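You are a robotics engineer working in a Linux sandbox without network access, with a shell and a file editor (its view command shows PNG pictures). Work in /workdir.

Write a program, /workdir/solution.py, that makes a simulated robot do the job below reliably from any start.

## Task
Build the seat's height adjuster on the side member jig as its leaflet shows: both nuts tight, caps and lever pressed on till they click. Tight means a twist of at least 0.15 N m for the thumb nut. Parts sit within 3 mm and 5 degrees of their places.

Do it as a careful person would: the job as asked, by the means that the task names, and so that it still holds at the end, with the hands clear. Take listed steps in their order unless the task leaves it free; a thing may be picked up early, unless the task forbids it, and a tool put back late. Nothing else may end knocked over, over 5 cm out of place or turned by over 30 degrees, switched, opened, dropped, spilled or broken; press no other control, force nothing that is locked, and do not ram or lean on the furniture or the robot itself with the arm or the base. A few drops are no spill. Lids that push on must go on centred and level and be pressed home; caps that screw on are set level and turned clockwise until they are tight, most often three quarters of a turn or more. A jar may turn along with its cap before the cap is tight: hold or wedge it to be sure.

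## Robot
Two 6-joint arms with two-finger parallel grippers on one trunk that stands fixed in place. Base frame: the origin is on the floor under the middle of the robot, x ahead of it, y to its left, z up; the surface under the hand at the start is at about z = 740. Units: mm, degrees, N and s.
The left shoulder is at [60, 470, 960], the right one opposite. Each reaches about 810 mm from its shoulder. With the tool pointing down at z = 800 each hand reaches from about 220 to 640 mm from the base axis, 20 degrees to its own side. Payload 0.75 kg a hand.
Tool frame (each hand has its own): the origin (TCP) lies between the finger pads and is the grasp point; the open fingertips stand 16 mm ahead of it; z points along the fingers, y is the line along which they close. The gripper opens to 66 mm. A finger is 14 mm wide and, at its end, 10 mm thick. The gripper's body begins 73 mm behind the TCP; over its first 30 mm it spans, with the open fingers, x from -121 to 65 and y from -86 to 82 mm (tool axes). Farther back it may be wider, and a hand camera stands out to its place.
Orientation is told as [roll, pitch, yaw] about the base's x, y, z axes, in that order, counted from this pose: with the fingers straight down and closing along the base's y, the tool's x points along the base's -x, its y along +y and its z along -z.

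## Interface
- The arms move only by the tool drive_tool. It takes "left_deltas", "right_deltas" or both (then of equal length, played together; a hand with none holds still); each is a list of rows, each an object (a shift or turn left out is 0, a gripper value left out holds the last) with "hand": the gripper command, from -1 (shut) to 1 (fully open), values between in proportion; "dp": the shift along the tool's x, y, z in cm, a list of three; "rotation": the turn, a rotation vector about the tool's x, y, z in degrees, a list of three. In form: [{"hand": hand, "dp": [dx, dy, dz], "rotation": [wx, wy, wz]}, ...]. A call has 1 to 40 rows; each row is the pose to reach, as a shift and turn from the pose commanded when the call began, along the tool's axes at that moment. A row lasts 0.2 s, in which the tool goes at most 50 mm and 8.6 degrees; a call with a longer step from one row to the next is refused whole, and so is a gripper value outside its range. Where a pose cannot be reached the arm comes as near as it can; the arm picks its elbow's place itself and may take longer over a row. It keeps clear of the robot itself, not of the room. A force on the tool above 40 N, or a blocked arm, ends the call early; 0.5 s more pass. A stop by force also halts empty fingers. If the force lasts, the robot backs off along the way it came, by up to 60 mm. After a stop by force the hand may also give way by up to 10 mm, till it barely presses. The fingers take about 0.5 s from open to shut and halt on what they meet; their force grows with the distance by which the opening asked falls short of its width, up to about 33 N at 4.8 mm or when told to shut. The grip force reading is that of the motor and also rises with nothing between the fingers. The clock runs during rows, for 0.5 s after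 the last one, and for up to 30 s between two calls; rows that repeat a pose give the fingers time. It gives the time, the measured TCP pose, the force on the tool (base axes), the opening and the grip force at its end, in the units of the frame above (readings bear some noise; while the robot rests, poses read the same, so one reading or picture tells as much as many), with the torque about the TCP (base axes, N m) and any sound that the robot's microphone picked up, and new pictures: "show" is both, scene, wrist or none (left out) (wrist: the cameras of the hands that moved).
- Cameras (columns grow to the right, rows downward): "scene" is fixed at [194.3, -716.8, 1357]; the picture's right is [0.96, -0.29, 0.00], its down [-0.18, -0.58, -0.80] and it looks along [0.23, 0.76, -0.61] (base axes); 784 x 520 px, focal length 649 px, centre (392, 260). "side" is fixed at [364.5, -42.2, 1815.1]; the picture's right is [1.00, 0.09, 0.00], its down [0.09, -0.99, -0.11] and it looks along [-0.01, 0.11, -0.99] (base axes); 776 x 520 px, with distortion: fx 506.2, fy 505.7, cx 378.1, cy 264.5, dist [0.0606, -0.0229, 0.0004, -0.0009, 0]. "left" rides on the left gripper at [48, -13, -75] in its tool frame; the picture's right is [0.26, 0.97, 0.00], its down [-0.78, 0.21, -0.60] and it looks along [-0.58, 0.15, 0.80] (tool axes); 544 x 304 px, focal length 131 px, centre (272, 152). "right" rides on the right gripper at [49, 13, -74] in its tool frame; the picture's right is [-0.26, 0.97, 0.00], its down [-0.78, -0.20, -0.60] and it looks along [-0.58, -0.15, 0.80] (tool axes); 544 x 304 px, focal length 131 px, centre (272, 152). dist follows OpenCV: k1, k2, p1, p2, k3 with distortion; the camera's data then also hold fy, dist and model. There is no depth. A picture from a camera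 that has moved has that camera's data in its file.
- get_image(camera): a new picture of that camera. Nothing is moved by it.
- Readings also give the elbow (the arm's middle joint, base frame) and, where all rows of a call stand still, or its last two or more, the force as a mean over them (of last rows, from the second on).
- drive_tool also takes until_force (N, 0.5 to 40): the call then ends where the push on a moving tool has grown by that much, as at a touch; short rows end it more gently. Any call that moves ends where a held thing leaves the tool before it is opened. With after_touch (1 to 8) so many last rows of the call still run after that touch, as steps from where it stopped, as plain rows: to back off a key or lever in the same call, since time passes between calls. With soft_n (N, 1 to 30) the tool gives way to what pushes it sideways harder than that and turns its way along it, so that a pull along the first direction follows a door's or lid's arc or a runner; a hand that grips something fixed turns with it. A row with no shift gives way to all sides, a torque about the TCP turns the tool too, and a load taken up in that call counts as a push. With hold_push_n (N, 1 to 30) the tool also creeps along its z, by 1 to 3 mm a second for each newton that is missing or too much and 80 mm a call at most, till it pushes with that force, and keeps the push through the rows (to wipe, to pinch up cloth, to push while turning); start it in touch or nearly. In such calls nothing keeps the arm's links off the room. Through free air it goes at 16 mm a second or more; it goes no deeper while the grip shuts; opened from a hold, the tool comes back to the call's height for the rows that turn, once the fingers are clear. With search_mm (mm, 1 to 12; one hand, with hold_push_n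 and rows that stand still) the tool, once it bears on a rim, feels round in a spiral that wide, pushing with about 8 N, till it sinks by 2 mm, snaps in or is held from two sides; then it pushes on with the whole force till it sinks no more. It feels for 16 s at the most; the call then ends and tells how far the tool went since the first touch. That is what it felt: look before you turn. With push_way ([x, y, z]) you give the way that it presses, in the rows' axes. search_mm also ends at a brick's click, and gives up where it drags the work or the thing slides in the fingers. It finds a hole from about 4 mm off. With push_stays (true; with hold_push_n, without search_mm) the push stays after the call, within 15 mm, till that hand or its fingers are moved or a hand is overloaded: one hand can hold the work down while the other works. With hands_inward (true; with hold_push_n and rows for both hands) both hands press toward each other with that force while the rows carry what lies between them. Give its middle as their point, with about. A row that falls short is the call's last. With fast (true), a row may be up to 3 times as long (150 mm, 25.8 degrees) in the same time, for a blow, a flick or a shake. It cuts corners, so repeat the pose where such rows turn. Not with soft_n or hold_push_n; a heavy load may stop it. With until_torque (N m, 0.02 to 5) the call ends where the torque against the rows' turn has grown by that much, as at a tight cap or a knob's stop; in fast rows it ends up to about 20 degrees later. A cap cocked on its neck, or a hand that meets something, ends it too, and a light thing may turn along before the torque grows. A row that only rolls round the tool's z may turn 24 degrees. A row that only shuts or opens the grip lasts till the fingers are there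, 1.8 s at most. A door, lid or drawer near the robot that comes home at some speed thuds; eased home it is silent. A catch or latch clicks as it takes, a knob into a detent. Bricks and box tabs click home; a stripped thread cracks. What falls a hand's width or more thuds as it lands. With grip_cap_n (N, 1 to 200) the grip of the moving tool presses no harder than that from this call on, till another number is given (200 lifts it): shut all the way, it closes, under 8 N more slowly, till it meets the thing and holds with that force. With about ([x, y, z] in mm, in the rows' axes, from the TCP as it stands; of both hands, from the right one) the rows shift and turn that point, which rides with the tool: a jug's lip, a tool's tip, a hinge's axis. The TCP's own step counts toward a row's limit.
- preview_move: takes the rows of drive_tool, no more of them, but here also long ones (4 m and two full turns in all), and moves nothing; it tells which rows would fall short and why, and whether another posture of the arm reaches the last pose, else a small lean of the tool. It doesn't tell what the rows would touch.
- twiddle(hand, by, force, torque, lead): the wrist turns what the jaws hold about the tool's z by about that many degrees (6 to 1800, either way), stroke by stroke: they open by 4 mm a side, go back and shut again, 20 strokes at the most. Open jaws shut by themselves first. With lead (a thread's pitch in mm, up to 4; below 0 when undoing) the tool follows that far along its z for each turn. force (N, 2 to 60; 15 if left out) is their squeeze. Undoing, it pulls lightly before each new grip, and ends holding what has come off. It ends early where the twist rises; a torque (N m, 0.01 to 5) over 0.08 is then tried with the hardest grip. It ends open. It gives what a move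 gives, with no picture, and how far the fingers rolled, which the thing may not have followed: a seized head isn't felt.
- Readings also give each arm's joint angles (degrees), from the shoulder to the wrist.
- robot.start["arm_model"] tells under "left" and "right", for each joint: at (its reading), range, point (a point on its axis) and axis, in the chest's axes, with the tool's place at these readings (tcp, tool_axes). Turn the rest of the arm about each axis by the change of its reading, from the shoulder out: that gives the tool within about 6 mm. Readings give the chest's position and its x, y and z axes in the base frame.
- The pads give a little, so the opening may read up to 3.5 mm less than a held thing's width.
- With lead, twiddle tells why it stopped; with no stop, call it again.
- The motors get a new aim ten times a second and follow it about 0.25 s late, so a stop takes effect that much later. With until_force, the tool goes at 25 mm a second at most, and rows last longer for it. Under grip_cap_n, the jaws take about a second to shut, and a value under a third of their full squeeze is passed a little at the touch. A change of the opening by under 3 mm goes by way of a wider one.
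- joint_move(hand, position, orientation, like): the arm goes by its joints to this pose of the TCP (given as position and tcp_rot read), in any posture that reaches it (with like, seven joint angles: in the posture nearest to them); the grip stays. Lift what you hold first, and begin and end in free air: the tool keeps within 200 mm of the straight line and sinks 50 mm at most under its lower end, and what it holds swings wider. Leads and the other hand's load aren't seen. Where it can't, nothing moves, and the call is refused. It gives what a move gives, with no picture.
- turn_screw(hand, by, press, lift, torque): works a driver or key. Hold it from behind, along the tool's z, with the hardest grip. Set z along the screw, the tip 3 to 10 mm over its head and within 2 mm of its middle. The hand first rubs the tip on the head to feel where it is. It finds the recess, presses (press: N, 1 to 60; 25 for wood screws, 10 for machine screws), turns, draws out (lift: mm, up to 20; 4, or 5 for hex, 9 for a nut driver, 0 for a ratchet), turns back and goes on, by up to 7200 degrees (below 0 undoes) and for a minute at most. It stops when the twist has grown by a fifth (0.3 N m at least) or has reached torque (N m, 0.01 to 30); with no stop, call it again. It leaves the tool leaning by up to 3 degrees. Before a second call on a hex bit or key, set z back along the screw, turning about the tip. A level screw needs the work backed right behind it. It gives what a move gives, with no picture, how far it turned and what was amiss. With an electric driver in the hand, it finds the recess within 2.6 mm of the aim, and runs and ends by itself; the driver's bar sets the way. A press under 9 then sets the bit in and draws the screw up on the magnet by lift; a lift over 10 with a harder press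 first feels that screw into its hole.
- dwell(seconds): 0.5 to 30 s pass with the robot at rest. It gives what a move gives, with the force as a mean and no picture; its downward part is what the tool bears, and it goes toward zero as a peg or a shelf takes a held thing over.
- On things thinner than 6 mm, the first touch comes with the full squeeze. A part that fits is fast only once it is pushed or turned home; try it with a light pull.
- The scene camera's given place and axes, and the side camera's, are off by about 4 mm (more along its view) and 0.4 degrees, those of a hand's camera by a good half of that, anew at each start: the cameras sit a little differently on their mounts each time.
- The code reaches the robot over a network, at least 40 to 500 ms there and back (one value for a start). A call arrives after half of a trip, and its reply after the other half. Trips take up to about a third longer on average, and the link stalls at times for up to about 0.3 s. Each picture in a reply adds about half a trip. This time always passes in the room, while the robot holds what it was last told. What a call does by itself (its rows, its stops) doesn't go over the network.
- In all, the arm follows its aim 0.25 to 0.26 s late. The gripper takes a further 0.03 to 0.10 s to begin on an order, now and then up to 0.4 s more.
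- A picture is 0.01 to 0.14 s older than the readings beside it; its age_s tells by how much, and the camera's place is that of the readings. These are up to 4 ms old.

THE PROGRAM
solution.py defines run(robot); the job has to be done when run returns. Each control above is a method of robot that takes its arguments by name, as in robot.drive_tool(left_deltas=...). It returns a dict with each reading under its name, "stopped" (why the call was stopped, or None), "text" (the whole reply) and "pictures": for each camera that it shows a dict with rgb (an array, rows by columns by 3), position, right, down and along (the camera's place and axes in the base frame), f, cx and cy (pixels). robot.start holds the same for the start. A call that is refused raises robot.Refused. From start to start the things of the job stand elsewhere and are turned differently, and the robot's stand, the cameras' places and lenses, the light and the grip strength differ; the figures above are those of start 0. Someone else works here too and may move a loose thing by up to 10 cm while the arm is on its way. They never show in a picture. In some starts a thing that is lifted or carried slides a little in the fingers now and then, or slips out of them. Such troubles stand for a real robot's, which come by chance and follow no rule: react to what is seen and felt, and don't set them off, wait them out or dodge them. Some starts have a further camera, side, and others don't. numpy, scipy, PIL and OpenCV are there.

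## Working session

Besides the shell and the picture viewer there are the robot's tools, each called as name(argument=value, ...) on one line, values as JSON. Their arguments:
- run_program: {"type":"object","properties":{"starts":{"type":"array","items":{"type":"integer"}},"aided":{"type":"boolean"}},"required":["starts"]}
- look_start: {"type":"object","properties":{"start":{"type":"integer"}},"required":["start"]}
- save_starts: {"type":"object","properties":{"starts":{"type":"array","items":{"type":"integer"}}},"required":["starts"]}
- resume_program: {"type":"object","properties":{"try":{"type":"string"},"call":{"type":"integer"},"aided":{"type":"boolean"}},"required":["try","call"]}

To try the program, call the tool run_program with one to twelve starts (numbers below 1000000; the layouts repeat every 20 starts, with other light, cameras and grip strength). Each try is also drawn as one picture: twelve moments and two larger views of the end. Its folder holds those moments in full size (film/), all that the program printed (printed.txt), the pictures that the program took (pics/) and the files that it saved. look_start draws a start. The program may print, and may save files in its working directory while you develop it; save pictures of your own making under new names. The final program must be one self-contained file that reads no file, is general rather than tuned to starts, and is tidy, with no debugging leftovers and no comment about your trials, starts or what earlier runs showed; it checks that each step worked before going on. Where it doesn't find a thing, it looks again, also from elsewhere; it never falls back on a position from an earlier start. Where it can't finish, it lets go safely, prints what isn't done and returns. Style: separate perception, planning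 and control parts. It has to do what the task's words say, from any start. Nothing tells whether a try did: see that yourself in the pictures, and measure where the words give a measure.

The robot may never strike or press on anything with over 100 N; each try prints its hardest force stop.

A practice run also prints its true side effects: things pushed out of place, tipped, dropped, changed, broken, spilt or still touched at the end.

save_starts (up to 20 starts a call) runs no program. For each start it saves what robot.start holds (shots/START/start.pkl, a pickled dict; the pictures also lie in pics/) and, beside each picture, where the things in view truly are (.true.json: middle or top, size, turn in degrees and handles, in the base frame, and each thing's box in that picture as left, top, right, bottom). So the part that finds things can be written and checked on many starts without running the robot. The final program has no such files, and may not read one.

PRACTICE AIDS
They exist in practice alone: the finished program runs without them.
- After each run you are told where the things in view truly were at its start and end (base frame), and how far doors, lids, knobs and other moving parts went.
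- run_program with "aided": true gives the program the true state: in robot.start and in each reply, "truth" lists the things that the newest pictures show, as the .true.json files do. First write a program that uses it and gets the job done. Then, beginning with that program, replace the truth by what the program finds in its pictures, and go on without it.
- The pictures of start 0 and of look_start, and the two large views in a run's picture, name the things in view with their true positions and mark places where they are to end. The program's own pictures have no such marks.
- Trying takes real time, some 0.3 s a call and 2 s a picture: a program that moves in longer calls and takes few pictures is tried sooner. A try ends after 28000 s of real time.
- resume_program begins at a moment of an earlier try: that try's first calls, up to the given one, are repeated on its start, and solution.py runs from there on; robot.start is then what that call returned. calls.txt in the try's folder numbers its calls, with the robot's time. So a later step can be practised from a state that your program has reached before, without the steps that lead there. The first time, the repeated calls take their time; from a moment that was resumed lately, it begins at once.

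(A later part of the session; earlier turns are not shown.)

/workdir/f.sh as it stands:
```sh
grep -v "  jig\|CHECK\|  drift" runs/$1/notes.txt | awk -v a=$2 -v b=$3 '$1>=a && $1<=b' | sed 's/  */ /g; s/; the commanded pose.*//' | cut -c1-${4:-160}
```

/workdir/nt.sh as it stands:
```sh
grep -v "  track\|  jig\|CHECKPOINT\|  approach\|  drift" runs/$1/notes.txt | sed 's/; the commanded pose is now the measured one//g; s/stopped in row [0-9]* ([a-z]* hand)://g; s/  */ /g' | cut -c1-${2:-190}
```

run_program(starts=[412,418,416,423,435,434,439,426,421,427,430,424])

```text
start 412: the program ran to its end; ended at 1176 s after 653 calls; force stops 0; side effects: none; picture: runs/037_start412/film.png
truly, at the start (base frame, mm): pivot bush middle [294.0, 201.0, 745.0], turned 8.0 degrees; pivot bush middle [265.0, -113.0, 745.0], turned 84.0 degrees; front link middle [501.0, 131.0, 755.0], turned -79.0 degrees; toothed link middle [535.0, -45.0, 755.0], turned -79.0 degrees; ratchet unit middle [548.0, -220.0, 760.0], turned -96.0 degrees; retaining cap middle [302.0, 138.0, 747.0], turned -103.0 degrees; retaining cap middle [289.0, 48.0, 747.0], turned 19.0 degrees; retaining cap middle [335.0, 50.0, 747.0], turned 104.0 degrees; retaining cap middle [368.0, 194.0, 747.0], turned -167.0 degrees; thumb nut middle [399.0, -531.0, 748.0], turned -75.0 degrees; thumb nut middle [341.0, -431.0, 748.0], turned 45.0 degrees; height lever middle [517.0, -337.0, 748.0], turned -24.0 degrees; hub cap middle [253.0, -323.0, 747.0], turned 29.0 degrees; link pad middle [520.0, 36.0, 746.0], turned -79.0 degrees; knurled nut middle [545.0, -620.0, 748.0], turned 90.0 degrees; height adjuster leaflet middle [745.0, -138.0, 873.0], turned -84.0 degrees
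truly, at the end (base frame, mm): pivot bush middle [400.0, -25.0, 771.0], turned 52.0 degrees; pivot bush middle [400.0, -225.0, 771.0], turned 113.0 degrees; front link middle [352.0, -39.0, 771.0], turned 18.0 degrees; toothed link middle [356.0, -218.0, 771.0], turned -162.0 degrees; ratchet unit middle [399.0, -158.0, 786.0], turned -90.0 degrees; retaining cap middle [305.0, -255.0, 783.0], turned 31.0 degrees; retaining cap middle [400.0, -225.0, 783.0], turned 33.0 degrees; retaining cap middle [400.0, -25.0, 783.0], turned 104.0 degrees; retaining cap middle [305.0, -55.0, 783.0], turned 72.0 degrees; thumb nut middle [436.0, -146.0, 804.0], turned -38.0 degrees; thumb nut middle [364.0, -146.0, 804.0], turned -68.0 degrees; height lever middle [400.0, -103.0, 804.0], turned -90.0 degrees; hub cap middle [399.0, -158.0, 816.0], turned 59.0 degrees; knurled nut middle [545.0, -620.0, 748.0], turned 90.0 degrees; orange work shirt middle [517.0, 680.0, 742.0]; gearbox cover middle [549.0, -710.0, 748.0], turned -90.0 degrees
lever: the height lever is not where it was
hub cap: the hub cap is not where it was
The height adjuster is built.

start 418: the program ran to its end; ended at 1132 s after 752 calls; force stops 0; side effects: none; picture: runs/037_start418/film.png
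truly, at the start (base frame, mm): pivot bush middle [476.0, 292.0, 745.0], turned -90.0 degrees; pivot bush middle [477.0, 235.0, 745.0], turned 90.0 degrees; front link middle [597.0, 259.0, 755.0], turned -85.0 degrees; toothed link middle [611.0, 80.0, 755.0], turned -85.0 degrees; ratchet unit middle [461.0, -365.0, 760.0], turned 174.0 degrees; retaining cap middle [389.0, 313.0, 747.0], turned -27.0 degrees; retaining cap middle [298.0, 47.0, 747.0], turned -38.0 degrees; retaining cap middle [527.0, -125.0, 747.0], turned -106.0 degrees; retaining cap middle [429.0, 199.0, 747.0], turned -156.0 degrees; thumb nut middle [650.0, -155.0, 748.0], turned -71.0 degrees; thumb nut middle [291.0, 0.0, 748.0], turned 103.0 degrees; height lever middle [454.0, -230.0, 748.0], turned 161.0 degrees; hub cap middle [336.0, -302.0, 747.0], turned 103.0 degrees; link pad middle [605.0, 163.0, 746.0], turned -85.0 degrees
truly, at the end (base frame, mm): pivot bush middle [450.0, 125.0, 771.0], turned -110.0 degrees; pivot bush middle [450.0, -76.0, 771.0], turned 179.0 degrees; front link middle [403.0, 111.0, 771.0], turned 18.0 degrees; toothed link middle [406.0, -69.0, 771.0], turned -163.0 degrees; ratchet unit middle [449.0, -8.0, 786.0], turned -90.0 degrees; retaining cap middle [450.0, 125.0, 783.0], turned -43.0 degrees; retaining cap middle [450.0, -75.0, 783.0], turned -38.0 degrees; retaining cap middle [355.0, -105.0, 783.0], turned -60.0 degrees; retaining cap middle [355.0, 95.0, 783.0], turned -172.0 degrees; thumb nut middle [414.0, 4.0, 804.0], turned -36.0 degrees; thumb nut middle [486.0, 4.0, 804.0], turned 19.0 degrees; height lever middle [449.0, 46.0, 804.0], turned -90.0 degrees; hub cap middle [449.0, -8.0, 816.0], turned -152.0 degrees; knurled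 nut middle [595.0, -470.0, 748.0], turned 90.0 degrees; gearbox cover middle [599.0, -560.0, 748.0], turned -90.0 degrees; gear middle [430.0, -730.0, 754.0], turned 90.0 degrees
nut on the near stud: the nut on the near stud would not go on
The height adjuster is built.

start 416: the program ran to its end; ended at 410 s after 247 calls; force stops 0; side effects: none; picture: runs/037_start416/film.png
truly, at the start (base frame, mm): pivot bush middle [315.0, 124.0, 745.0], turned 29.0 degrees; pivot bush middle [308.0, 202.0, 745.0], turned 135.0 degrees; front link middle [574.0, 269.0, 755.0], turned -83.0 degrees; toothed link middle [595.0, 91.0, 755.0], turned -83.0 degrees; ratchet unit middle [580.0, -197.0, 760.0], turned 114.0 degrees; retaining cap middle [435.0, 223.0, 747.0], turned 93.0 degrees; retaining cap middle [413.0, 326.0, 747.0], turned 114.0 degrees; retaining cap middle [326.0, 291.0, 747.0], turned -45.0 degrees; retaining cap middle [364.0, 240.0, 747.0], turned 119.0 degrees; thumb nut middle [293.0, -55.0, 748.0], turned -10.0 degrees; thumb nut middle [308.0, -217.0, 748.0], turned 110.0 degrees; height lever middle [439.0, -327.0, 748.0], turned -89.0 degrees; hub cap middle [344.0, -333.0, 747.0], turned 29.0 degrees; link pad middle [586.0, 173.0, 746.0], turned -83.0 degrees
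truly, at the end (base frame, mm): pivot bush middle [450.0, 125.0, 771.0], turned -17.0 degrees; pivot bush middle [450.0, -75.0, 771.0], turned 2.0 degrees; front link middle [521.0, 222.0, 747.0], turned -54.0 degrees; toothed link middle [406.0, -68.0, 771.0], turned -162.0 degrees; ratchet unit middle [580.0, -197.0, 760.0], turned 114.0 degrees; retaining cap middle [435.0, 223.0, 747.0], turned 93.0 degrees; retaining cap middle [413.0, 326.0, 747.0], turned 114.0 degrees; retaining cap middle [326.0, 291.0, 747.0], turned -45.0 degrees; retaining cap middle [364.0, 240.0, 747.0], turned 119.0 degrees; thumb nut middle [293.0, -55.0, 748.0], turned -10.0 degrees; thumb nut middle [308.0, -217.0, 748.0], turned 110.0 degrees; height lever middle [439.0, -327.0, 748.0], turned -89.0 degrees; hub cap middle [344.0, -333.0, 747.0], turned 29.0 degrees; knurled nut middle [595.0, -470.0, 748.0], turned 90.0 degrees; gearbox cover middle [599.0, -560.0, 748.0], turned -90.0 degrees; gear middle [430.0, -730.0, 754.0], turned 90.0 degrees
front link: the left arm was stopped: stopped in row 18 (left hand): the held thing left the tool; the commanded pose is now the measured one
front link: no grasp takes the front link to its place
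front link: no grasp takes the front link to its place
front link: no grasp takes the front link to its place
front link: no grasp takes the front link to its place
front link: no grasp takes the front link to its place
front link: no grasp takes the front link to its place
front link: no grasp takes the front link to its place
front link: no grasp takes the front link to its place
front link: no grasp takes the front link to its place
front link: no grasp takes the front link to its place
front link: no grasp takes the front link to its place
Not done: front link, cap on the rear pivot, cap on the front pivot, cap on the rear rail pin, cap on the front rail pin, ratchet unit, nut on the far stud, nut on the near stud, lever, hub cap

start 423: the program ran to its end; ended at 447 s after 188 calls; force stops 0; side effects: none; picture: runs/037_start423/film.png
truly, at the start (base frame, mm): pivot bush middle [301.0, 160.0, 745.0], turned -123.0 degrees; pivot bush middle [540.0, 305.0, 745.0], turned 58.0 degrees; front link middle [591.0, 198.0, 755.0], turned -92.0 degrees; toothed link middle [581.0, 19.0, 755.0], turned -92.0 degrees; ratchet unit middle [591.0, -206.0, 760.0], turned -105.0 degrees; retaining cap middle [432.0, 283.0, 747.0], turned 2.0 degrees; retaining cap middle [409.0, 227.0, 747.0], turned -66.0 degrees; retaining cap middle [489.0, 212.0, 747.0], turned -87.0 degrees; retaining cap middle [361.0, 172.0, 747.0], turned -148.0 degrees; thumb nut middle [407.0, -356.0, 748.0], turned 166.0 degrees; thumb nut middle [318.0, -416.0, 748.0], turned 131.0 degrees; height lever middle [601.0, -323.0, 748.0], turned -172.0 degrees; hub cap middle [369.0, -309.0, 747.0], turned -3.0 degrees; link pad middle [586.0, 101.0, 746.0], turned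 -92.0 degrees
truly, at the end (base frame, mm): pivot bush middle [450.0, -126.0, 771.0], turned -149.0 degrees; pivot bush middle [545.0, 309.0, 748.0], turned 118.0 degrees; front link middle [591.0, 198.0, 755.0], turned -92.0 degrees; toothed link middle [581.0, 19.0, 755.0], turned -92.0 degrees; ratchet unit middle [591.0, -206.0, 760.0], turned -105.0 degrees; retaining cap middle [432.0, 283.0, 747.0], turned 2.0 degrees; retaining cap middle [409.0, 227.0, 747.0], turned -66.0 degrees; retaining cap middle [489.0, 212.0, 747.0], turned -87.0 degrees; retaining cap middle [361.0, 172.0, 747.0], turned -148.0 degrees; thumb nut middle [407.0, -356.0, 748.0], turned 166.0 degrees; thumb nut middle [318.0, -416.0, 748.0], turned 131.0 degrees; height lever middle [601.0, -323.0, 748.0], turned -172.0 degrees; hub cap middle [369.0, -309.0, 747.0], turned -3.0 degrees; knurled nut middle [595.0, -520.0, 748.0], turned 90.0 degrees; gearbox cover middle [599.0, -610.0, 748.0], turned -90.0 degrees; gear middle [430.0, -780.0, 754.0], turned 90.0 degrees
bush on the front pivot: the fingers missed the pivot bush
bush on the front pivot: the pivot bush is not where it was
bush on the front pivot: the pivot bush is not where it was
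bush on the front pivot: the pivot bush is not where it was
bush on the front pivot: the pivot bush is not where it was
bush on the front pivot: the pivot bush is not where it was
bush on the front pivot: the pivot bush is not where it was
bush on the front pivot: the pivot bush is not where it was
bush on the front pivot: the pivot bush is not where it was
bush on the front pivot: the pivot bush is not where it was
bush on the front pivot: the pivot bush is not where it was
bush on the front pivot: the pivot bush is not where it was
Not done: bush on the front pivot, toothed link, front link, cap on the rear pivot, cap on the front pivot, cap on the rear rail pin, cap on the front rail pin, ratchet unit, nut on the far stud, nut on the near stud, lever, hub cap

start 435: the program ran to its end; ended at 939 s after 612 calls; force stops 1, the hardest at 47 N; side effects: none; picture: runs/037_start435/film.png
truly, at the start (base frame, mm): pivot bush middle [318.0, 170.0, 745.0], turned -65.0 degrees; pivot bush middle [317.0, 111.0, 745.0], turned 104.0 degrees; front link middle [613.0, 220.0, 755.0], turned -94.0 degrees; toothed link middle [598.0, 41.0, 755.0], turned -94.0 degrees; ratchet unit middle [604.0, -116.0, 760.0], turned -90.0 degrees; retaining cap middle [458.0, 336.0, 747.0], turned -44.0 degrees; retaining cap middle [381.0, 232.0, 747.0], turned -23.0 degrees; retaining cap middle [471.0, 190.0, 747.0], turned -85.0 degrees; retaining cap middle [311.0, 267.0, 747.0], turned -70.0 degrees; thumb nut middle [312.0, -139.0, 748.0], turned -67.0 degrees; thumb nut middle [335.0, -204.0, 748.0], turned 85.0 degrees; height lever middle [526.0, -212.0, 748.0], turned -17.0 degrees; hub cap middle [348.0, -288.0, 747.0], turned -107.0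 degrees; link pad middle [605.0, 124.0, 746.0], turned -94.0 degrees; knurled nut middle [595.0, -470.0, 748.0], turned 90.0 degrees
truly, at the end (base frame, mm): pivot bush middle [449.0, 125.0, 771.0], turned -68.0 degrees; pivot bush middle [449.0, -75.0, 771.0], turned 26.0 degrees; front link middle [402.0, 111.0, 771.0], turned 18.0 degrees; toothed link middle [405.0, -68.0, 771.0], turned -162.0 degrees; ratchet unit middle [449.0, -8.0, 786.0], turned -90.0 degrees; retaining cap middle [450.0, -75.0, 783.0], turned 150.0 degrees; retaining cap middle [355.0, 95.0, 783.0], turned -39.0 degrees; retaining cap middle [355.0, -105.0, 783.0], turned -72.0 degrees; retaining cap middle [450.0, 125.0, 783.0], turned -71.0 degrees; thumb nut middle [414.0, 4.0, 804.0], turned -71.0 degrees; thumb nut middle [486.0, 4.0, 804.0], turned -115.0 degrees; height lever middle [450.0, 47.0, 804.0], turned -90.0 degrees; hub cap middle [449.0, -8.0, 816.0], turned -168.0 degrees; knurled nut middle [595.0, -470.0, 748.0], turned 90.0 degrees; gearbox cover middle [599.0, -560.0, 748.0], turned -90.0 degrees; gear middle [430.0, -730.0, 754.0], turned 90.0 degrees
nut on the far stud: the right arm was stopped: stopped in row 5 (right hand): the force on the tool passed its limit at 47 N (the readings are from after the stop); the commanded pose is now the measured one
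The height adjuster is built.

start 434: the program ran to its end; ended at 1223 s after 802 calls; force stops 0; side effects: none; picture: runs/037_start434/film.png
truly, at the start (base frame, mm): pivot bush middle [322.0, 355.0, 745.0], turned 87.0 degrees; pivot bush middle [347.0, 219.0, 745.0], turned -7.0 degrees; front link middle [612.0, 265.0, 755.0], turned -89.0 degrees; toothed link middle [613.0, 85.0, 755.0], turned -89.0 degrees; ratchet unit middle [625.0, -100.0, 760.0], turned 164.0 degrees; retaining cap middle [349.0, 284.0, 747.0], turned -90.0 degrees; retaining cap middle [444.0, 238.0, 747.0], turned 8.0 degrees; retaining cap middle [308.0, 25.0, 747.0], turned 66.0 degrees; retaining cap middle [493.0, 248.0, 747.0], turned -103.0 degrees; thumb nut middle [296.0, -121.0, 748.0], turned 133.0 degrees; thumb nut middle [331.0, -380.0, 748.0], turned -75.0 degrees; height lever middle [407.0, -242.0, 748.0], turned -155.0 degrees; hub cap middle [544.0, -283.0, 747.0], turned -59.0 degrees; link pad middle [613.0, 168.0, 746.0], turned -89.0 degrees
truly, at the end (base frame, mm): pivot bush middle [450.0, 126.0, 771.0], turned -27.0 degrees; pivot bush middle [450.0, -76.0, 771.0], turned -144.0 degrees; front link middle [402.0, 110.0, 771.0], turned 17.0 degrees; toothed link middle [406.0, -69.0, 771.0], turned -163.0 degrees; ratchet unit middle [450.0, -8.0, 786.0], turned -90.0 degrees; retaining cap middle [450.0, 125.0, 783.0], turned -105.0 degrees; retaining cap middle [355.0, 95.0, 783.0], turned -7.0 degrees; retaining cap middle [450.0, -75.0, 783.0], turned 99.0 degrees; retaining cap middle [355.0, -105.0, 783.0], turned -167.0 degrees; thumb nut middle [486.0, 4.0, 804.0], turned 159.0 degrees; thumb nut middle [414.0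, 4.0, 804.0], turned -141.0 degrees; height lever middle [450.0, 46.0, 804.0], turned -90.0 degrees; hub cap middle [450.0, -8.0, 815.0], turned -30.0 degrees; knurled nut middle [595.0, -470.0, 748.0], turned 90.0 degrees; gearbox cover middle [599.0, -560.0, 748.0], turned -90.0 degrees; gear middle [430.0, -730.0, 754.0], turned 90.0 degrees
toothed link: the left arm was stopped: stopped in row 12 (left hand): the held thing left the tool; the commanded pose is now the measured one
toothed link: the toothed link does not lie as it seemed to
ratchet unit: the ratchet unit would not go on
nut on the far stud: the left arm was stopped: stopped in row 7 (left hand): the held thing left the tool; the commanded pose is now the measured one
The height adjuster is built.

start 439: the program ran to its end; ended at 898 s after 587 calls; force stops 0; side effects: none; picture: runs/037_start439/film.png
truly, at the start (base frame, mm): pivot bush middle [429.0, 133.0, 745.0], turned 88.0 degrees; pivot bush middle [439.0, 277.0, 745.0], turned 111.0 degrees; front link middle [559.0, 178.0, 755.0], turned -92.0 degrees; toothed link middle [552.0, -2.0, 755.0], turned -92.0 degrees; ratchet unit middle [532.0, -144.0, 760.0], turned -75.0 degrees; retaining cap middle [512.0, 292.0, 747.0], turned -105.0 degrees; retaining cap middle [321.0, 175.0, 747.0], turned 168.0 degrees; retaining cap middle [273.0, 143.0, 747.0], turned -6.0 degrees; retaining cap middle [408.0, 212.0, 747.0], turned -160.0 degrees; thumb nut middle [269.0, -3.0, 748.0], turned 95.0 degrees; thumb nut middle [344.0, -439.0, 748.0], turned 4.0 degrees; height lever middle [445.0, -281.0, 748.0], turned 13.0 degrees; hub cap middle [281.0, -218.0, 747.0], turned 173.0 degrees; link pad middle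 [556.0, 81.0, 746.0], turned -92.0 degrees; height adjuster leaflet middle [737.0, -48.0, 873.0], turned -85.0 degrees
truly, at the end (base frame, mm): pivot bush middle [400.0, -124.0, 771.0], turned 84.0 degrees; pivot bush middle [400.0, 76.0, 771.0], turned 83.0 degrees; front link middle [352.0, 61.0, 771.0], turned 18.0 degrees; toothed link middle [356.0, -118.0, 771.0], turned -162.0 degrees; ratchet unit middle [400.0, -57.0, 786.0], turned -90.0 degrees; retaining cap middle [305.0, 45.0, 783.0], turned -120.0 degrees; retaining cap middle [400.0, -125.0, 783.0], turned 139.0 degrees; retaining cap middle [305.0, -155.0, 783.0], turned 69.0 degrees; retaining cap middle [400.0, 75.0, 783.0], turned -165.0 degrees; thumb nut middle [364.0, -46.0, 804.0], turned 135.0 degrees; thumb nut middle [436.0, -46.0, 804.0], turned -56.0 degrees; height lever middle [400.0, -3.0, 804.0], turned -90.0 degrees; hub cap middle [400.0, -57.0, 816.0], turned -171.0 degrees; knurled nut middle [545.0, -520.0, 748.0], turned 90.0 degrees; gearbox cover middle [549.0, -610.0, 748.0], turned -90.0 degrees; gear middle [380.0, -780.0, 754.0], turned 90.0 degrees
The height adjuster is built.

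start 426: the program ran to its end; ended at 1254 s after 750 calls; force stops 0; side effects: none; picture: runs/037_start426/film.png
truly, at the start (base frame, mm): pivot bush middle [351.0, 237.0, 745.0], turned -26.0 degrees; pivot bush middle [505.0, 400.0, 745.0], turned 173.0 degrees; front link middle [536.0, 268.0, 755.0], turned -84.0 degrees; toothed link middle [554.0, 89.0, 755.0], turned -84.0 degrees; ratchet unit middle [542.0, -55.0, 760.0], turned -98.0 degrees; retaining cap middle [403.0, 355.0, 747.0], turned 98.0 degrees; retaining cap middle [418.0, 284.0, 747.0], turned 123.0 degrees; retaining cap middle [285.0, 252.0, 747.0], turned -116.0 degrees; retaining cap middle [278.0, 342.0, 747.0], turned -68.0 degrees; thumb nut middle [475.0, -118.0, 748.0], turned -72.0 degrees; thumb nut middle [442.0, -192.0, 748.0], turned -179.0 degrees; height lever middle [352.0, -200.0, 748.0], turned -121.0 degrees; hub cap middle [532.0, -258.0, 747.0], turned 132.0 degrees; link pad middle [547.0, 171.0, 746.0], turned -84.0 degrees
truly, at the end (base frame, mm): pivot bush middle [400.0, -25.0, 771.0], turned 11.0 degrees; pivot bush middle [400.0, 175.0, 771.0], turned -117.0 degrees; front link middle [353.0, 160.0, 771.0], turned 18.0 degrees; toothed link middle [356.0, -18.0, 771.0], turned -162.0 degrees; ratchet unit middle [400.0, 42.0, 786.0], turned -90.0 degrees; retaining cap middle [305.0, -55.0, 783.0], turned 99.0 degrees; retaining cap middle [400.0, -25.0, 783.0], turned 48.0 degrees; retaining cap middle [400.0, 175.0, 783.0], turned -117.0 degrees; retaining cap middle [305.0, 145.0, 783.0], turned -98.0 degrees; thumb nut middle [436.0, 54.0, 804.0], turned -65.0 degrees; thumb nut middle [364.0, 54.0, 804.0], turned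 -170.0 degrees; height lever middle [400.0, 97.0, 804.0], turned -91.0 degrees; hub cap middle [400.0, 42.0, 816.0], turned 177.0 degrees; gear middle [380.0, -680.0, 754.0], turned 90.0 degrees; knurled nut middle [545.0, -420.0, 748.0], turned 90.0 degrees; gearbox cover middle [549.0, -510.0, 748.0], turned -90.0 degrees
The height adjuster is built.

start 421: the program ran to its end; ended at 919 s after 573 calls; force stops 0; side effects: none; picture: runs/037_start421/film.png
truly, at the start (base frame, mm): pivot bush middle [417.0, 341.0, 745.0], turned -165.0 degrees; pivot bush middle [482.0, 386.0, 745.0], turned 24.0 degrees; front link middle [617.0, 307.0, 755.0], turned -90.0 degrees; toothed link middle [617.0, 127.0, 755.0], turned -90.0 degrees; ratchet unit middle [529.0, -92.0, 760.0], turned -95.0 degrees; retaining cap middle [329.0, 363.0, 747.0], turned -148.0 degrees; retaining cap middle [335.0, 299.0, 747.0], turned -137.0 degrees; retaining cap middle [478.0, 302.0, 747.0], turned -151.0 degrees; retaining cap middle [364.0, 449.0, 747.0], turned -82.0 degrees; thumb nut middle [465.0, -242.0, 748.0], turned 85.0 degrees; thumb nut middle [394.0, -60.0, 748.0], turned 17.0 degrees; height lever middle [396.0, -182.0, 748.0], turned -12.0 degrees; hub cap middle [348.0, -79.0, 747.0], turned 151.0 degrees; link pad middle [617.0, 210.0, 746.0], turned -90.0 degrees; height adjuster leaflet middle [792.0, 198.0, 873.0], turned -91.0 degrees
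truly, at the end (base frame, mm): pivot bush middle [450.0, 225.0, 771.0], turned -178.0 degrees; pivot bush middle [450.0, 26.0, 771.0], turned 24.0 degrees; front link middle [402.0, 210.0, 771.0], turned -162.0 degrees; toothed link middle [405.0, 32.0, 771.0], turned -162.0 degrees; ratchet unit middle [450.0, 92.0, 786.0], turned -90.0 degrees; retaining cap middle [355.0, 195.0, 783.0], turned -178.0 degrees; retaining cap middle [450.0, 225.0, 783.0], turned -151.0 degrees; retaining cap middle [450.0, 25.0, 783.0], turned -151.0 degrees; retaining cap middle [355.0, -5.0, 783.0], turned 129.0 degrees; thumb nut middle [414.0, 104.0, 804.0], turned 112.0 degrees; thumb nut middle [486.0, 104.0, 804.0], turned 30.0 degrees; height lever middle [450.0, 146.0, 804.0], turned -90.0 degrees; hub cap middle [450.0, 92.0, 816.0], turned 167.0 degrees; gear middle [430.0, -630.0, 754.0], turned 90.0 degrees; stripped gear middle [506.0, -630.0, 754.0], turned 90.0 degrees; gearbox cover middle [599.0, -460.0, 748.0], turned -90.0 degrees
cap on the front pivot: the retaining cap is not where it was
lever: something has come in the way of the height lever
The height adjuster is built.

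start 427: the program ran to its end; ended at 1248 s after 741 calls; force stops 2, the hardest at 40 N; side effects: none; picture: runs/037_start427/film.png
truly, at the start (base frame, mm): pivot bush middle [312.0, 50.0, 745.0], turned 72.0 degrees; pivot bush middle [383.0, 308.0, 745.0], turned 155.0 degrees; front link middle [593.0, 338.0, 755.0], turned -87.0 degrees; toothed link middle [601.0, 159.0, 755.0], turned -87.0 degrees; ratchet unit middle [612.0, 11.0, 760.0], turned -102.0 degrees; retaining cap middle [427.0, 316.0, 747.0], turned -174.0 degrees; retaining cap middle [360.0, 425.0, 747.0], turned 88.0 degrees; retaining cap middle [330.0, 332.0, 747.0], turned 155.0 degrees; retaining cap middle [318.0, 177.0, 747.0], turned -153.0 degrees; thumb nut middle [356.0, -77.0, 748.0], turned -14.0 degrees; thumb nut middle [411.0, -123.0, 748.0], turned -55.0 degrees; height lever middle [621.0, -138.0, 748.0], turned 131.0 degrees; hub cap middle [398.0, -246.0, 747.0], turned -165.0 degrees; link pad middle [598.0, 242.0, 746.0], turned -87.0 degrees; knurled nut middle [595.0, -370.0, 748.0], turned 90.0 degrees
truly, at the end (base frame, mm): pivot bush middle [450.0, 226.0, 771.0], turned 39.0 degrees; pivot bush middle [450.0, 26.0, 771.0], turned 67.0 degrees; front link middle [402.0, 211.0, 771.0], turned 18.0 degrees; toothed link middle [406.0, 31.0, 771.0], turned -162.0 degrees; ratchet unit middle [451.0, 92.0, 786.0], turned -90.0 degrees; retaining cap middle [355.0, -5.0, 783.0], turned 140.0 degrees; retaining cap middle [355.0, 195.0, 783.0], turned 43.0 degrees; retaining cap middle [450.0, 225.0, 783.0], turned 156.0 degrees; retaining cap middle [450.0, 25.0, 783.0], turned 161.0 degrees; thumb nut middle [486.0, 104.0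, 804.0], turned -6.0 degrees; thumb nut middle [414.0, 104.0, 804.0], turned -50.0 degrees; height lever middle [451.0, 147.0, 804.0], turned -90.0 degrees; hub cap middle [451.0, 92.0, 816.0], turned 3.0 degrees; gear middle [430.0, -630.0, 754.0], turned 90.0 degrees; stripped gear middle [506.0, -630.0, 754.0], turned 90.0 degrees; gearbox cover middle [599.0, -460.0, 748.0], turned -90.0 degrees
toothed link: the left arm was stopped: stopped in row 26 (left hand): the held thing left the tool; the commanded pose is now the measured one
ratchet unit: the left arm was stopped: stopped in row 7 (left hand): the force on the tool passed its limit at 40 N (the readings are from after the stop); the commanded pose is now the measured one
ratchet unit: the left arm was stopped: stopped in row 5 (left hand): the force on the tool passed its limit at 40 N (the readings are from after the stop); the commanded pose is now the measured one
lever: something has come in the way of the height lever
The height adjuster is built.

start 430: the program ran to its end; ended at 956 s after 531 calls; force stops 0; side effects: none; picture: runs/037_start430/film.png
truly, at the start (base frame, mm): pivot bush middle [293.0, 217.0, 745.0], turned 139.0 degrees; pivot bush middle [363.0, 298.0, 745.0], turned -109.0 degrees; front link middle [540.0, 168.0, 755.0], turned -91.0 degrees; toothed link middle [536.0, -12.0, 755.0], turned -91.0 degrees; ratchet unit middle [550.0, -170.0, 760.0], turned -84.0 degrees; retaining cap middle [370.0, 227.0, 747.0], turned -63.0 degrees; retaining cap middle [303.0, 287.0, 747.0], turned -99.0 degrees; retaining cap middle [386.0, 148.0, 747.0], turned 124.0 degrees; retaining cap middle [274.0, 153.0, 747.0], turned -2.0 degrees; thumb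 nut middle [279.0, -296.0, 748.0], turned 32.0 degrees; thumb nut middle [356.0, -364.0, 748.0], turned 23.0 degrees; height lever middle [525.0, -355.0, 748.0], turned 111.0 degrees; hub cap middle [409.0, -314.0, 747.0], turned -115.0 degrees; link pad middle [539.0, 71.0, 746.0], turned -91.0 degrees
truly, at the end (base frame, mm): pivot bush middle [400.0, -126.0, 771.0], turned 123.0 degrees; pivot bush middle [400.0, 76.0, 771.0], turned -143.0 degrees; front link middle [352.0, 61.0, 771.0], turned 18.0 degrees; toothed link middle [356.0, -119.0, 771.0], turned -163.0 degrees; ratchet unit middle [400.0, -59.0, 786.0], turned -90.0 degrees; retaining cap middle [400.0, 75.0, 783.0], turned -62.0 degrees; retaining cap middle [305.0, 45.0, 783.0], turned -83.0 degrees; retaining cap middle [400.0, -125.0, 783.0], turned 92.0 degrees; retaining cap middle [305.0, -155.0, 783.0], turned 103.0 degrees; thumb nut middle [364.0, -46.0, 804.0], turned 43.0 degrees; thumb nut middle [436.0, -46.0, 804.0], turned 5.0 degrees; height lever middle [400.0, -4.0, 804.0], turned -90.0 degrees; hub cap middle [400.0, -59.0, 816.0], turned -85.0 degrees; knurled nut middle [545.0, -520.0, 748.0], turned 90.0 degrees; gearbox cover middle [549.0, -610.0, 748.0], turned -90.0 degrees; gear middle [380.0, -780.0, 754.0], turned 90.0 degrees
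cap on the front rail pin: something has come in the way of the retaining cap
The height adjuster is built.

start 424: the program ran to its end; ended at 1347 s after 902 calls; force stops 0; side effects: none; picture: runs/037_start424/film.png
truly, at the start (base frame, mm): pivot bush middle [346.0, 144.0, 745.0], turned -152.0 degrees; pivot bush middle [315.0, -20.0, 745.0], turned -9.0 degrees; front link middle [571.0, 21.0, 755.0], turned -85.0 degrees; toothed link middle [586.0, -158.0, 755.0], turned -85.0 degrees; ratchet unit middle [591.0, -346.0, 760.0], turned 80.0 degrees; retaining cap middle [525.0, 152.0, 747.0], turned 94.0 degrees; retaining cap middle [366.0, 39.0, 747.0], turned -149.0 degrees; retaining cap middle [397.0, 131.0, 747.0], turned 19.0 degrees; retaining cap middle [325.0, 96.0, 747.0], turned 160.0 degrees; thumb nut middle [309.0, -106.0, 748.0], turned 40.0 degrees; thumb nut middle [362.0, -371.0, 748.0], turned -110.0 degrees; height lever middle [473.0, -496.0, 748.0], turned 14.0 degrees; hub cap middle [423.0, -392.0, 747.0], turned 177.0 degrees; link pad middle [580.0, -76.0, 746.0], turned -85.0 degrees
truly, at the end (base frame, mm): pivot bush middle [450.0, -76.0, 771.0], turned 54.0 degrees; pivot bush middle [450.0, -276.0, 771.0], turned -55.0 degrees; front link middle [402.0, -91.0, 771.0], turned -163.0 degrees; toothed link middle [406.0, -269.0, 771.0], turned -163.0 degrees; ratchet unit middle [450.0, -208.0, 786.0], turned -90.0 degrees; retaining cap middle [355.0, -105.0, 783.0], turned -58.0 degrees; retaining cap middle [450.0, -275.0, 783.0], turned 180.0 degrees; retaining cap middle [355.0, -305.0, 783.0], turned -26.0 degrees; retaining cap middle [450.0, -75.0, 783.0], turned 145.0 degrees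; thumb nut middle [414.0, -196.0, 804.0], turned 29.0 degrees; thumb nut middle [486.0, -196.0, 804.0], turned -151.0 degrees; height lever middle [451.0, -153.0, 804.0], turned -91.0 degrees; hub cap middle [450.0, -208.0, 816.0], turned -166.0 degrees; orange work shirt middle [567.0, 630.0, 742.0]; knurled nut middle [595.0, -670.0, 748.0], turned 90.0 degrees; gearbox cover middle [599.0, -760.0, 748.0], turned -90.0 degrees
lever: the right arm was stopped: stopped in row 17 (right hand): the held thing left the tool; the commanded pose is now the measured one
The height adjuster is built.
```

```bash
cd /workdir; sh nt.sh 037_start416 | tail -40; echo; sh nt.sh 037_start423 | tail -50
```

```text
102 toothed link right cost 2.2 tilt 9.0 False [458.82 -63.74 766. ] w 22.0 False 
116 route [477. -51. 80.] [447. -63. 79.] [417. -83. 64.]
118 miss [ 2.67 0.03 24.24 -0.05 -0.33 -0.12] held [21.92 -0.08 14.98]
124 entry [-0.57 0.98 19.03]
125 miss [-0.11 -1.14 18.94 0.08 -0.01 -0.2 ] held [21.95 -0.09 15.03]
143 entry [ 0.14 0.36 10.29]
145 in [1.33 0.72 6.3 ] [-2.3 -0.4 16.3]
147 miss [ 0.65 0.64 9.43 0.27 -0.06 -0.09] held [21.94 -0.11 14.9 ]
157 entry [-0.74 0.25 11.03]
159 in [0.74 1.07 6.58] [-6. -5.2 13.6]
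161 miss [ 0.41 -0.32 10.38 0.14 0.45 0.3 ] held [21.95 -0.1 14.83]
165 entry [-1.19 0.1 10.83]
167 in [1.1 1.99 6.88] [-2. -1.7 11.7]
169 miss [-0.79 -1.49 11.54 -0.83 0.17 -0.34] held [21.93 -0.1 14.64]
171 entry [0.67 0.29 8.57]
173 in [1.13 2.43 6.7 ] [-2.2 -2.4 13.2]
175 miss [-1.15 -2.11 11.89 -0.44 0.09 -0.22] held [21.97 -0.04 14.56]
191 entry [-0.53 0. 8.25]
192 in [-0.23 0.17 1.93] [1.9 2.4 1.6]
193 down [-0.29 0.06 -0.37] [-0.7 1.4 5.9] False
197 SEATED toothed link True 0.94 [-0.2 0.91 -0.06] [-0.12 0.67 -1.03] 0.69 321.7
199 SEATED toothed link True 0.93 [-0.12 0.53 0.06] [-0.01 0.19 0.35] 0.69 324.9
199 front link left cost 0.2 tilt 3.0 False [568.58 268.35 751.54] w 22.0 False 
208 route [569. 269. 24.] [462. 168. 47.] [446. 154. 60.] [398. 111. 61.]
209 TROUBLE the left arm was stopped: the held thing left the tool 348.3
214 SEATED front link True 0.31 [ 0.53 -1.89 -1.48] [ 0.6 -2.12 -1.56] 1.98 354.6
216 SEATED front link True 0.24 [ 0.09 -0.2 -4.37] [ 0.24 -0.29 0.6 ] 2.9 357.4
218 TROUBLE no grasp takes the front link to its place 362.1
220 TROUBLE no grasp takes the front link to its place 368.0
222 TROUBLE no grasp takes the front link to its place 371.4
224 TROUBLE no grasp takes the front link to its place 374.7
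226 TROUBLE no grasp takes the front link to its place 378.2
228 TROUBLE no grasp takes the front link to its place 381.7
230 TROUBLE no grasp takes the front link to its place 385.2
232 TROUBLE no grasp takes the front link to its place 388.7
234 TROUBLE no grasp takes the front link to its place 392.3
236 TROUBLE no grasp takes the front link to its place 395.8
238 TROUBLE no grasp takes the front link to its place 399.4
240 GAVE UP the front link was given up
240 wall 801.8 t 402.8

44 bush on the rear pivot left cost 6.69 tilt 3.0 True [297.29 160.01 740.03] w 16.0 False 
53 flange [-0.31 0.83 -4.07] 19.9 [-1.7 1.9 3.4]
55 route [296. 160. 26.] [315. 109. 40.] [330. 66. 61.] [349. 13. 59.] [352. 6. 53.]
61 bush on the rear pivot right cost 0.69 tilt 6.0 False [353.99 3.41 766. ] w 16.0 False 
71 flange [-1.1 -1.38 -3.66] 20.1 [-3.1 -5.2 3. ]
77 route [353. 4. 45.] [385. -37. 82.] [411. -73. 82.] [ 440. -114. 63.] [ 448. -124. 66.]
80 miss [ 0.39 -0.91 26.97 -0.51 -0.08 -0. ] held [ 1.07 0.17 19.99]
82 entry [-0.3 -0.5 22.37]
83 in [-0.63 -0.58 13.79] [1.7 1.9 2.4]
84 down [-0.5 -0.12 0.33] [ 0.3 0. 10.1] False
87 SEATED bush on the rear pivot False 0.88 [-0.52 -0.95 0.71] 0.64 190.2
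87 bush on the front pivot left cost 1.03 tilt 6.0 False [535.29 306.69 740.07] w 16.0 False 
96 flange [-0.44 -0.08 -3.15] 22.2 [-6.5 2.8 5.1]
98 TROUBLE the fingers missed the pivot bush 215.6
100 bush on the front pivot left cost 1.03 tilt 6.0 False [535.13 306.96 739.2 ] w 16.0 False 
103 review pivot bush 0.3 0.45
103 TROUBLE the pivot bush is not where it was 223.5
107 bush on the front pivot left cost 1.32 tilt 9.0 False [543.09 313.85 740.01] w 16.0 False 
109 review pivot bush 0.35 0.57
109 TROUBLE the pivot bush is not where it was 241.6
113 bush on the front pivot left cost 1.69 tilt 12.0 False [542.62 313.05 740.02] w 16.0 False 
115 review pivot bush 0.45 0.55
117 TROUBLE the pivot bush is not where it was 264.9
121 bush on the front pivot left cost 1.47 tilt 9.0 False [542.62 313.55 739.99] w 16.0 False 
123 review pivot bush 0.38 0.58
123 TROUBLE the pivot bush is not where it was 282.6
127 bush on the front pivot left cost 1.72 tilt 12.0 False [542.48 314.26 740.05] w 16.0 False 
129 review pivot bush 0.34 0.6
129 TROUBLE the pivot bush is not where it was 301.2
133 bush on the front pivot left cost 2.78 tilt 8.0 False [542.51 313.5 740.02] w 16.0 False 
137 TROUBLE the pivot bush is not where it was 325.9
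141 bush on the front pivot left cost 2.31 tilt 18.0 False [542.19 312.71 740.05] w 16.0 False 
143 review pivot bush 0.39 0.59
143 TROUBLE the pivot bush is not where it was 344.3
147 bush on the front pivot left cost 3.36 tilt 16.0 False [542.89 313.54 739.97] w 16.0 False 
153 TROUBLE the pivot bush is not where it was 372.6
157 bush on the front pivot left cost 2.78 tilt 8.0 False [542.61 313.4 740.05] w 16.0 False 
159 TROUBLE the pivot bush is not where it was 390.9
163 bush on the front pivot left cost 2.57 tilt 9.0 False [543.06 313.92 739.99] w 16.0 False 
167 TROUBLE the pivot bush is not where it was 415.1
171 bush on the front pivot left cost 1.51 tilt 9.0 False [542.5 313.06 740. ] w 16.0 False 
173 review pivot bush 0.42 0.57
173 TROUBLE the pivot bush is not where it was 432.5
175 GAVE UP the bush on the front pivot was given up
175 wall 802.67 t 437.7
```

```bash
cd /workdir && grep -h "^[0-9]* flange" runs/037*/notes.txt; cat t18.py t47.py t56.py
```

```text
49 flange [ 0.75 -0.25 -2.25] 19.9 [-2.4 -3.2  3.3]
80 flange [-0.71  1.81 -3.18] 20.0 [0.4 0.8 5.7]
49 flange [ 0.53 -0.67 -2.72] 19.9 [-4.6  6.   2.7]
72 flange [-0.04  0.84 -2.97] 19.7 [-0.9  1.7  6.3]
57 flange [ 0.28 -0.73 -2.27] 20.1 [-10.5   3.7   3.7]
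102 flange [-0.4  -0.2  -1.91] 20.2 [-2.3  0.7  6.2]
49 flange [-1.27  0.38 -2.81] 19.8 [-2.4 -0.6  7. ]
73 flange [-0.32  0.18 -2.87] 20.0 [0.  1.3 4.8]
53 flange [-0.31  0.83 -4.07] 19.9 [-1.7  1.9  3.4]
71 flange [-1.1  -1.38 -3.66] 20.1 [-3.1 -5.2  3. ]
96 flange [-0.44 -0.08 -3.15] 22.2 [-6.5  2.8  5.1]
64 flange [ 0.77  1.03 -1.25] 20.0 [ -6.1 -11.7   4.8]
102 flange [-0.42 -1.71 -3.42] 20.2 [-7.5  9.7  4.7]
54 flange [ 0.96 -0.97 -2.37] 19.9 [-2.4  0.8  4.5]
99 flange [ 1.25 -0.18 -2.26] 19.9 [ 3.4 -1.3  3.7]
54 flange [-0.19  0.05 -3.03] 20.1 [ 0.9 -1.1  3.9]
78 flange [ 1.5  -0.31 -2.93] 20.1 [-6.9  8.6  2.9]
49 flange [ 1.12 -0.42 -2.85] 19.8 [-2.2  3.1  3.5]
66 flange [-0.09 -0.89 -2.99] 20.3 [0.  0.5 5.5]
89 flange [ 0.32 -0.85 -3.04] 20.8 [ 0.5 -0.7  3.4]
50 flange [ 0.27  0.5  -3.89] 19.7 [-2.5  2.7  3.3]
72 flange [ 0.02  0.14 -2.88] 19.5 [ 1.9 -1.1  3.5]
53 flange [ 0.19 -0.72 -1.13] 20.0 [-3.1  5.7  6.7]
79 flange [ 0.18 -0.21 -2.75] 20.3 [-3.1  2.9  3.6]
50 flange [-1.21  0.96 -3.44] 20.0 [-1.4  0.6  5.2]
67 flange [-0.32  0.02 -2.17] 20.0 [1.7 3.1 3.4]
88 flange [ 2.34 -0.45 -2.2 ] 19.8 [-5.   1.1  3.2]
from dv import *
d,C,V=getrun(sys.argv[1]);lo,hi=int(sys.argv[2]),int(sys.argv[3]);ims=[]
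for i,v in V.items():
    if lo<=i<=hi:
        its=[((KINDS+(LYING_NUT,UPTURNED_NUT,HEELED_NUT))[k].shape,at) for k,at in v.e.get('parts',[])][-1:]
        u=v.pixels(carry(inverse(C.mount(v.side)),np.array([[0,0,25.]])))[0];r=int(sys.argv[4]) if len(sys.argv)>4 else 55
        im=draw(v,its,int(round(200/r)),(u[0]-r,u[1]-r,u[0]+r,u[1]+r*.6),gamma=.8).copy();cv2.putText(im,str(i),(5,20),0,.7,(0,255,0),2);ims.append(im)
n=3;ims=[cv2.resize(i,ims[0].shape[1::-1]) for i in ims];ims+=[0*ims[0]]*(-len(ims)%n)
cv2.imwrite('v/a.png',np.vstack([np.hstack(ims[i:i+n]) for i in range(0,len(ims),n)]))
from dv import *
d,C,V=getrun(sys.argv[1]);L=d['log'];print('jig',C.jig[:3,3])
for i in range(int(sys.argv[2]),int(sys.argv[3])):
    e=L[i]
    if e['kind']!='call':continue
    r=e['reply'];side=e['args'].get('hand') or ('left' if 'left_deltas' in e['args'] else 'right');K=C.kinematics[side];q=K.joints(read_pose(r,side));T=C.tool(side,q)
    print(i,e['control'],side,len(e['args'].get(side+'_deltas',[])),'pinch',carry(T,PINCH).round(),'z',T[:3,2],'x',T[:3,0],'q',(q/DEG).round(),'F',r[side+'_wrist_force'],r[side+'_ft_torque'],'gap',r[side+'_finger_gap'],r['stopped'] and r['stopped'][:60],r.get('heard'))
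from dv import *
d,C,V=getrun(sys.argv[1]);ims=[]
for i in map(int,sys.argv[2:]):
    v=V[i];u=v.pixels(carry(inverse(C.mount(v.side)),np.array([[0,0,20.]])))[0];r=26
    its=[((KINDS+(LYING_NUT,UPTURNED_NUT,HEELED_NUT))[k].shape,at) for k,at in v.e.get('parts',[])][-1:]
    a=np.vstack([draw(v,x,7,(int(u[0])-r,int(u[1])-r,int(u[0])+r,int(u[1])+r-6),gamma=1).copy() for x in((),its)]);cv2.putText(a,str(i),(5,20),0,.7,(0,255,0),2);ims.append(a)
cv2.imwrite('v/a.png',np.hstack(ims))
```

```bash
cd /workdir && sh f.sh 037_start423 87 110 200; python3 t47.py 037_start423 90 100; python3 t56.py 037_start423 89 91 103 109; cp v/a.png v/b.png; python3 t18.py 037_start423 88 112 45
```

```text
87 SEATED bush on the rear pivot False 0.88 [-0.52 -0.95 0.71] 0.64 190.2
87 bush on the front pivot left cost 1.03 tilt 6.0 False [535.29 306.69 740.07] w 16.0 False 
90 track 89 pivot bush True 0.78 0.91 [-0.35 0.58 -0.05] [-0.01 0. -0. ] z 0.01 gap 66.1
92 track 91 pivot bush True 0.89 0.9 [ 0.19 -0.31 -0.81] [ 0.02 0.01 -0. ] z -0.8 gap 39.1
94 approach 0 [-0.67 1.21 -0.5 ] 1.39
96 flange [-0.44 -0.08 -3.15] 22.2 [-6.5 2.8 5.1]
98 TROUBLE the fingers missed the pivot bush 215.6
100 bush on the front pivot left cost 1.03 tilt 6.0 False [535.13 306.96 739.2 ] w 16.0 False 
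103 review pivot bush 0.3 0.45
103 TROUBLE the pivot bush is not where it was 223.5
107 bush on the front pivot left cost 1.32 tilt 9.0 False [543.09 313.85 740.01] w 16.0 False 
109 review pivot bush 0.35 0.57
109 track 108 pivot bush False 0.34 0.91 [-0.59 0.6 -0.05] [ 0. -0. 0.] z -0.04 gap 65.8
109 TROUBLE the pivot bush is not where it was 241.6
jig [417.31 -39.25 740.  ]
90 drive_tool left 7 pinch [534. 308. 758.] z [-0.    0.1  -0.99] x [-0.   -0.99 -0.1 ] q [ -22.   56.   66.    7.   58. -118.] F [0.1, 0.7, 2.7] [0.04, 0.07, -0.01] gap 39.1 None None
92 joint_move left 0 pinch [535. 307. 752.] z [-0.    0.1  -0.99] x [ 0.   -0.99 -0.1 ] q [ -22.   57.   66.    8.   58. -118.] F [-8.8, 3.8, 3.6] [0.04, 0.17, 0.04] gap 31.0 None None
93 joint_move left 0 pinch [536. 306. 746.] z [ 0.01  0.1  -1.  ] x [ 0.  -1.  -0.1] q [ -22.   57.   66.    8.   56. -118.] F [2.3, -0.4, 3.6] [0.03, 0.23, 0.04] gap 31.0 None None
94 drive_tool left 1 pinch [534. 308. 742.] z [-0.    0.1  -0.99] x [ 0.   -0.99 -0.1 ] q [ -22.   58.   66.    8.   56. -118.] F [-1.0, 1.5, 2.7] [0.08, 0.15, 0.03] gap 25.4 None None
95 joint_move left 0 pinch [535. 307. 742.] z [ 0.    0.1  -0.99] x [ 0.   -0.99 -0.1 ] q [ -22.   58.   66.    8.   56. -118.] F [-6.5, 2.8, 5.1] [0.05, 0.14, 0.02] gap 22.2 None None
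96 drive_tool left 1 pinch [536. 307. 742.] z [ 0.    0.1  -0.99] x [ 0.   -0.99 -0.1 ] q [ -22.   58.   66.    8.   56. -118.] F [-4.8, 2.4, 5.4] [-0.04, -0.02, 0.02] gap 19.9 None None
97 drive_tool left 1 pinch [536. 306. 742.] z [ 0.    0.1  -0.99] x [ 0.   -0.99 -0.1 ] q [ -22.   58.   66.    8.   56. -118.] F [-7.2, 2.7, 4.7] [-0.09, -0.22, -0.01] gap 19.3 None None
98 drive_tool left 1 pinch [536. 306. 741.] z [ 0.    0.1  -0.99] x [ 0.   -0.99 -0.1 ] q [ -22.   58.   66.    8.   56. -118.] F [-5.3, 3.5, 2.4] [-0.08, -0.05, -0.03] gap 28.1 None None
99 drive_tool left 10 pinch [535. 306. 834.] z [ 0.    0.1  -0.99] x [ 0.   -0.99 -0.1 ] q [ -22.   49.   63.    7.   68. -117.] F [0.8, -0.1, -5.5] [-0.03, -0.26, -0.04] gap 28.1 None NoneTraceback (most recent call last):
  File "/workdir/t56.py", line 4, in <module>
    v=V[i];u=v.pixels(carry(inverse(C.mount(v.side)),np.array([[0,0,20.]])))[0];r=26
      ~^^^
KeyError: 103
```

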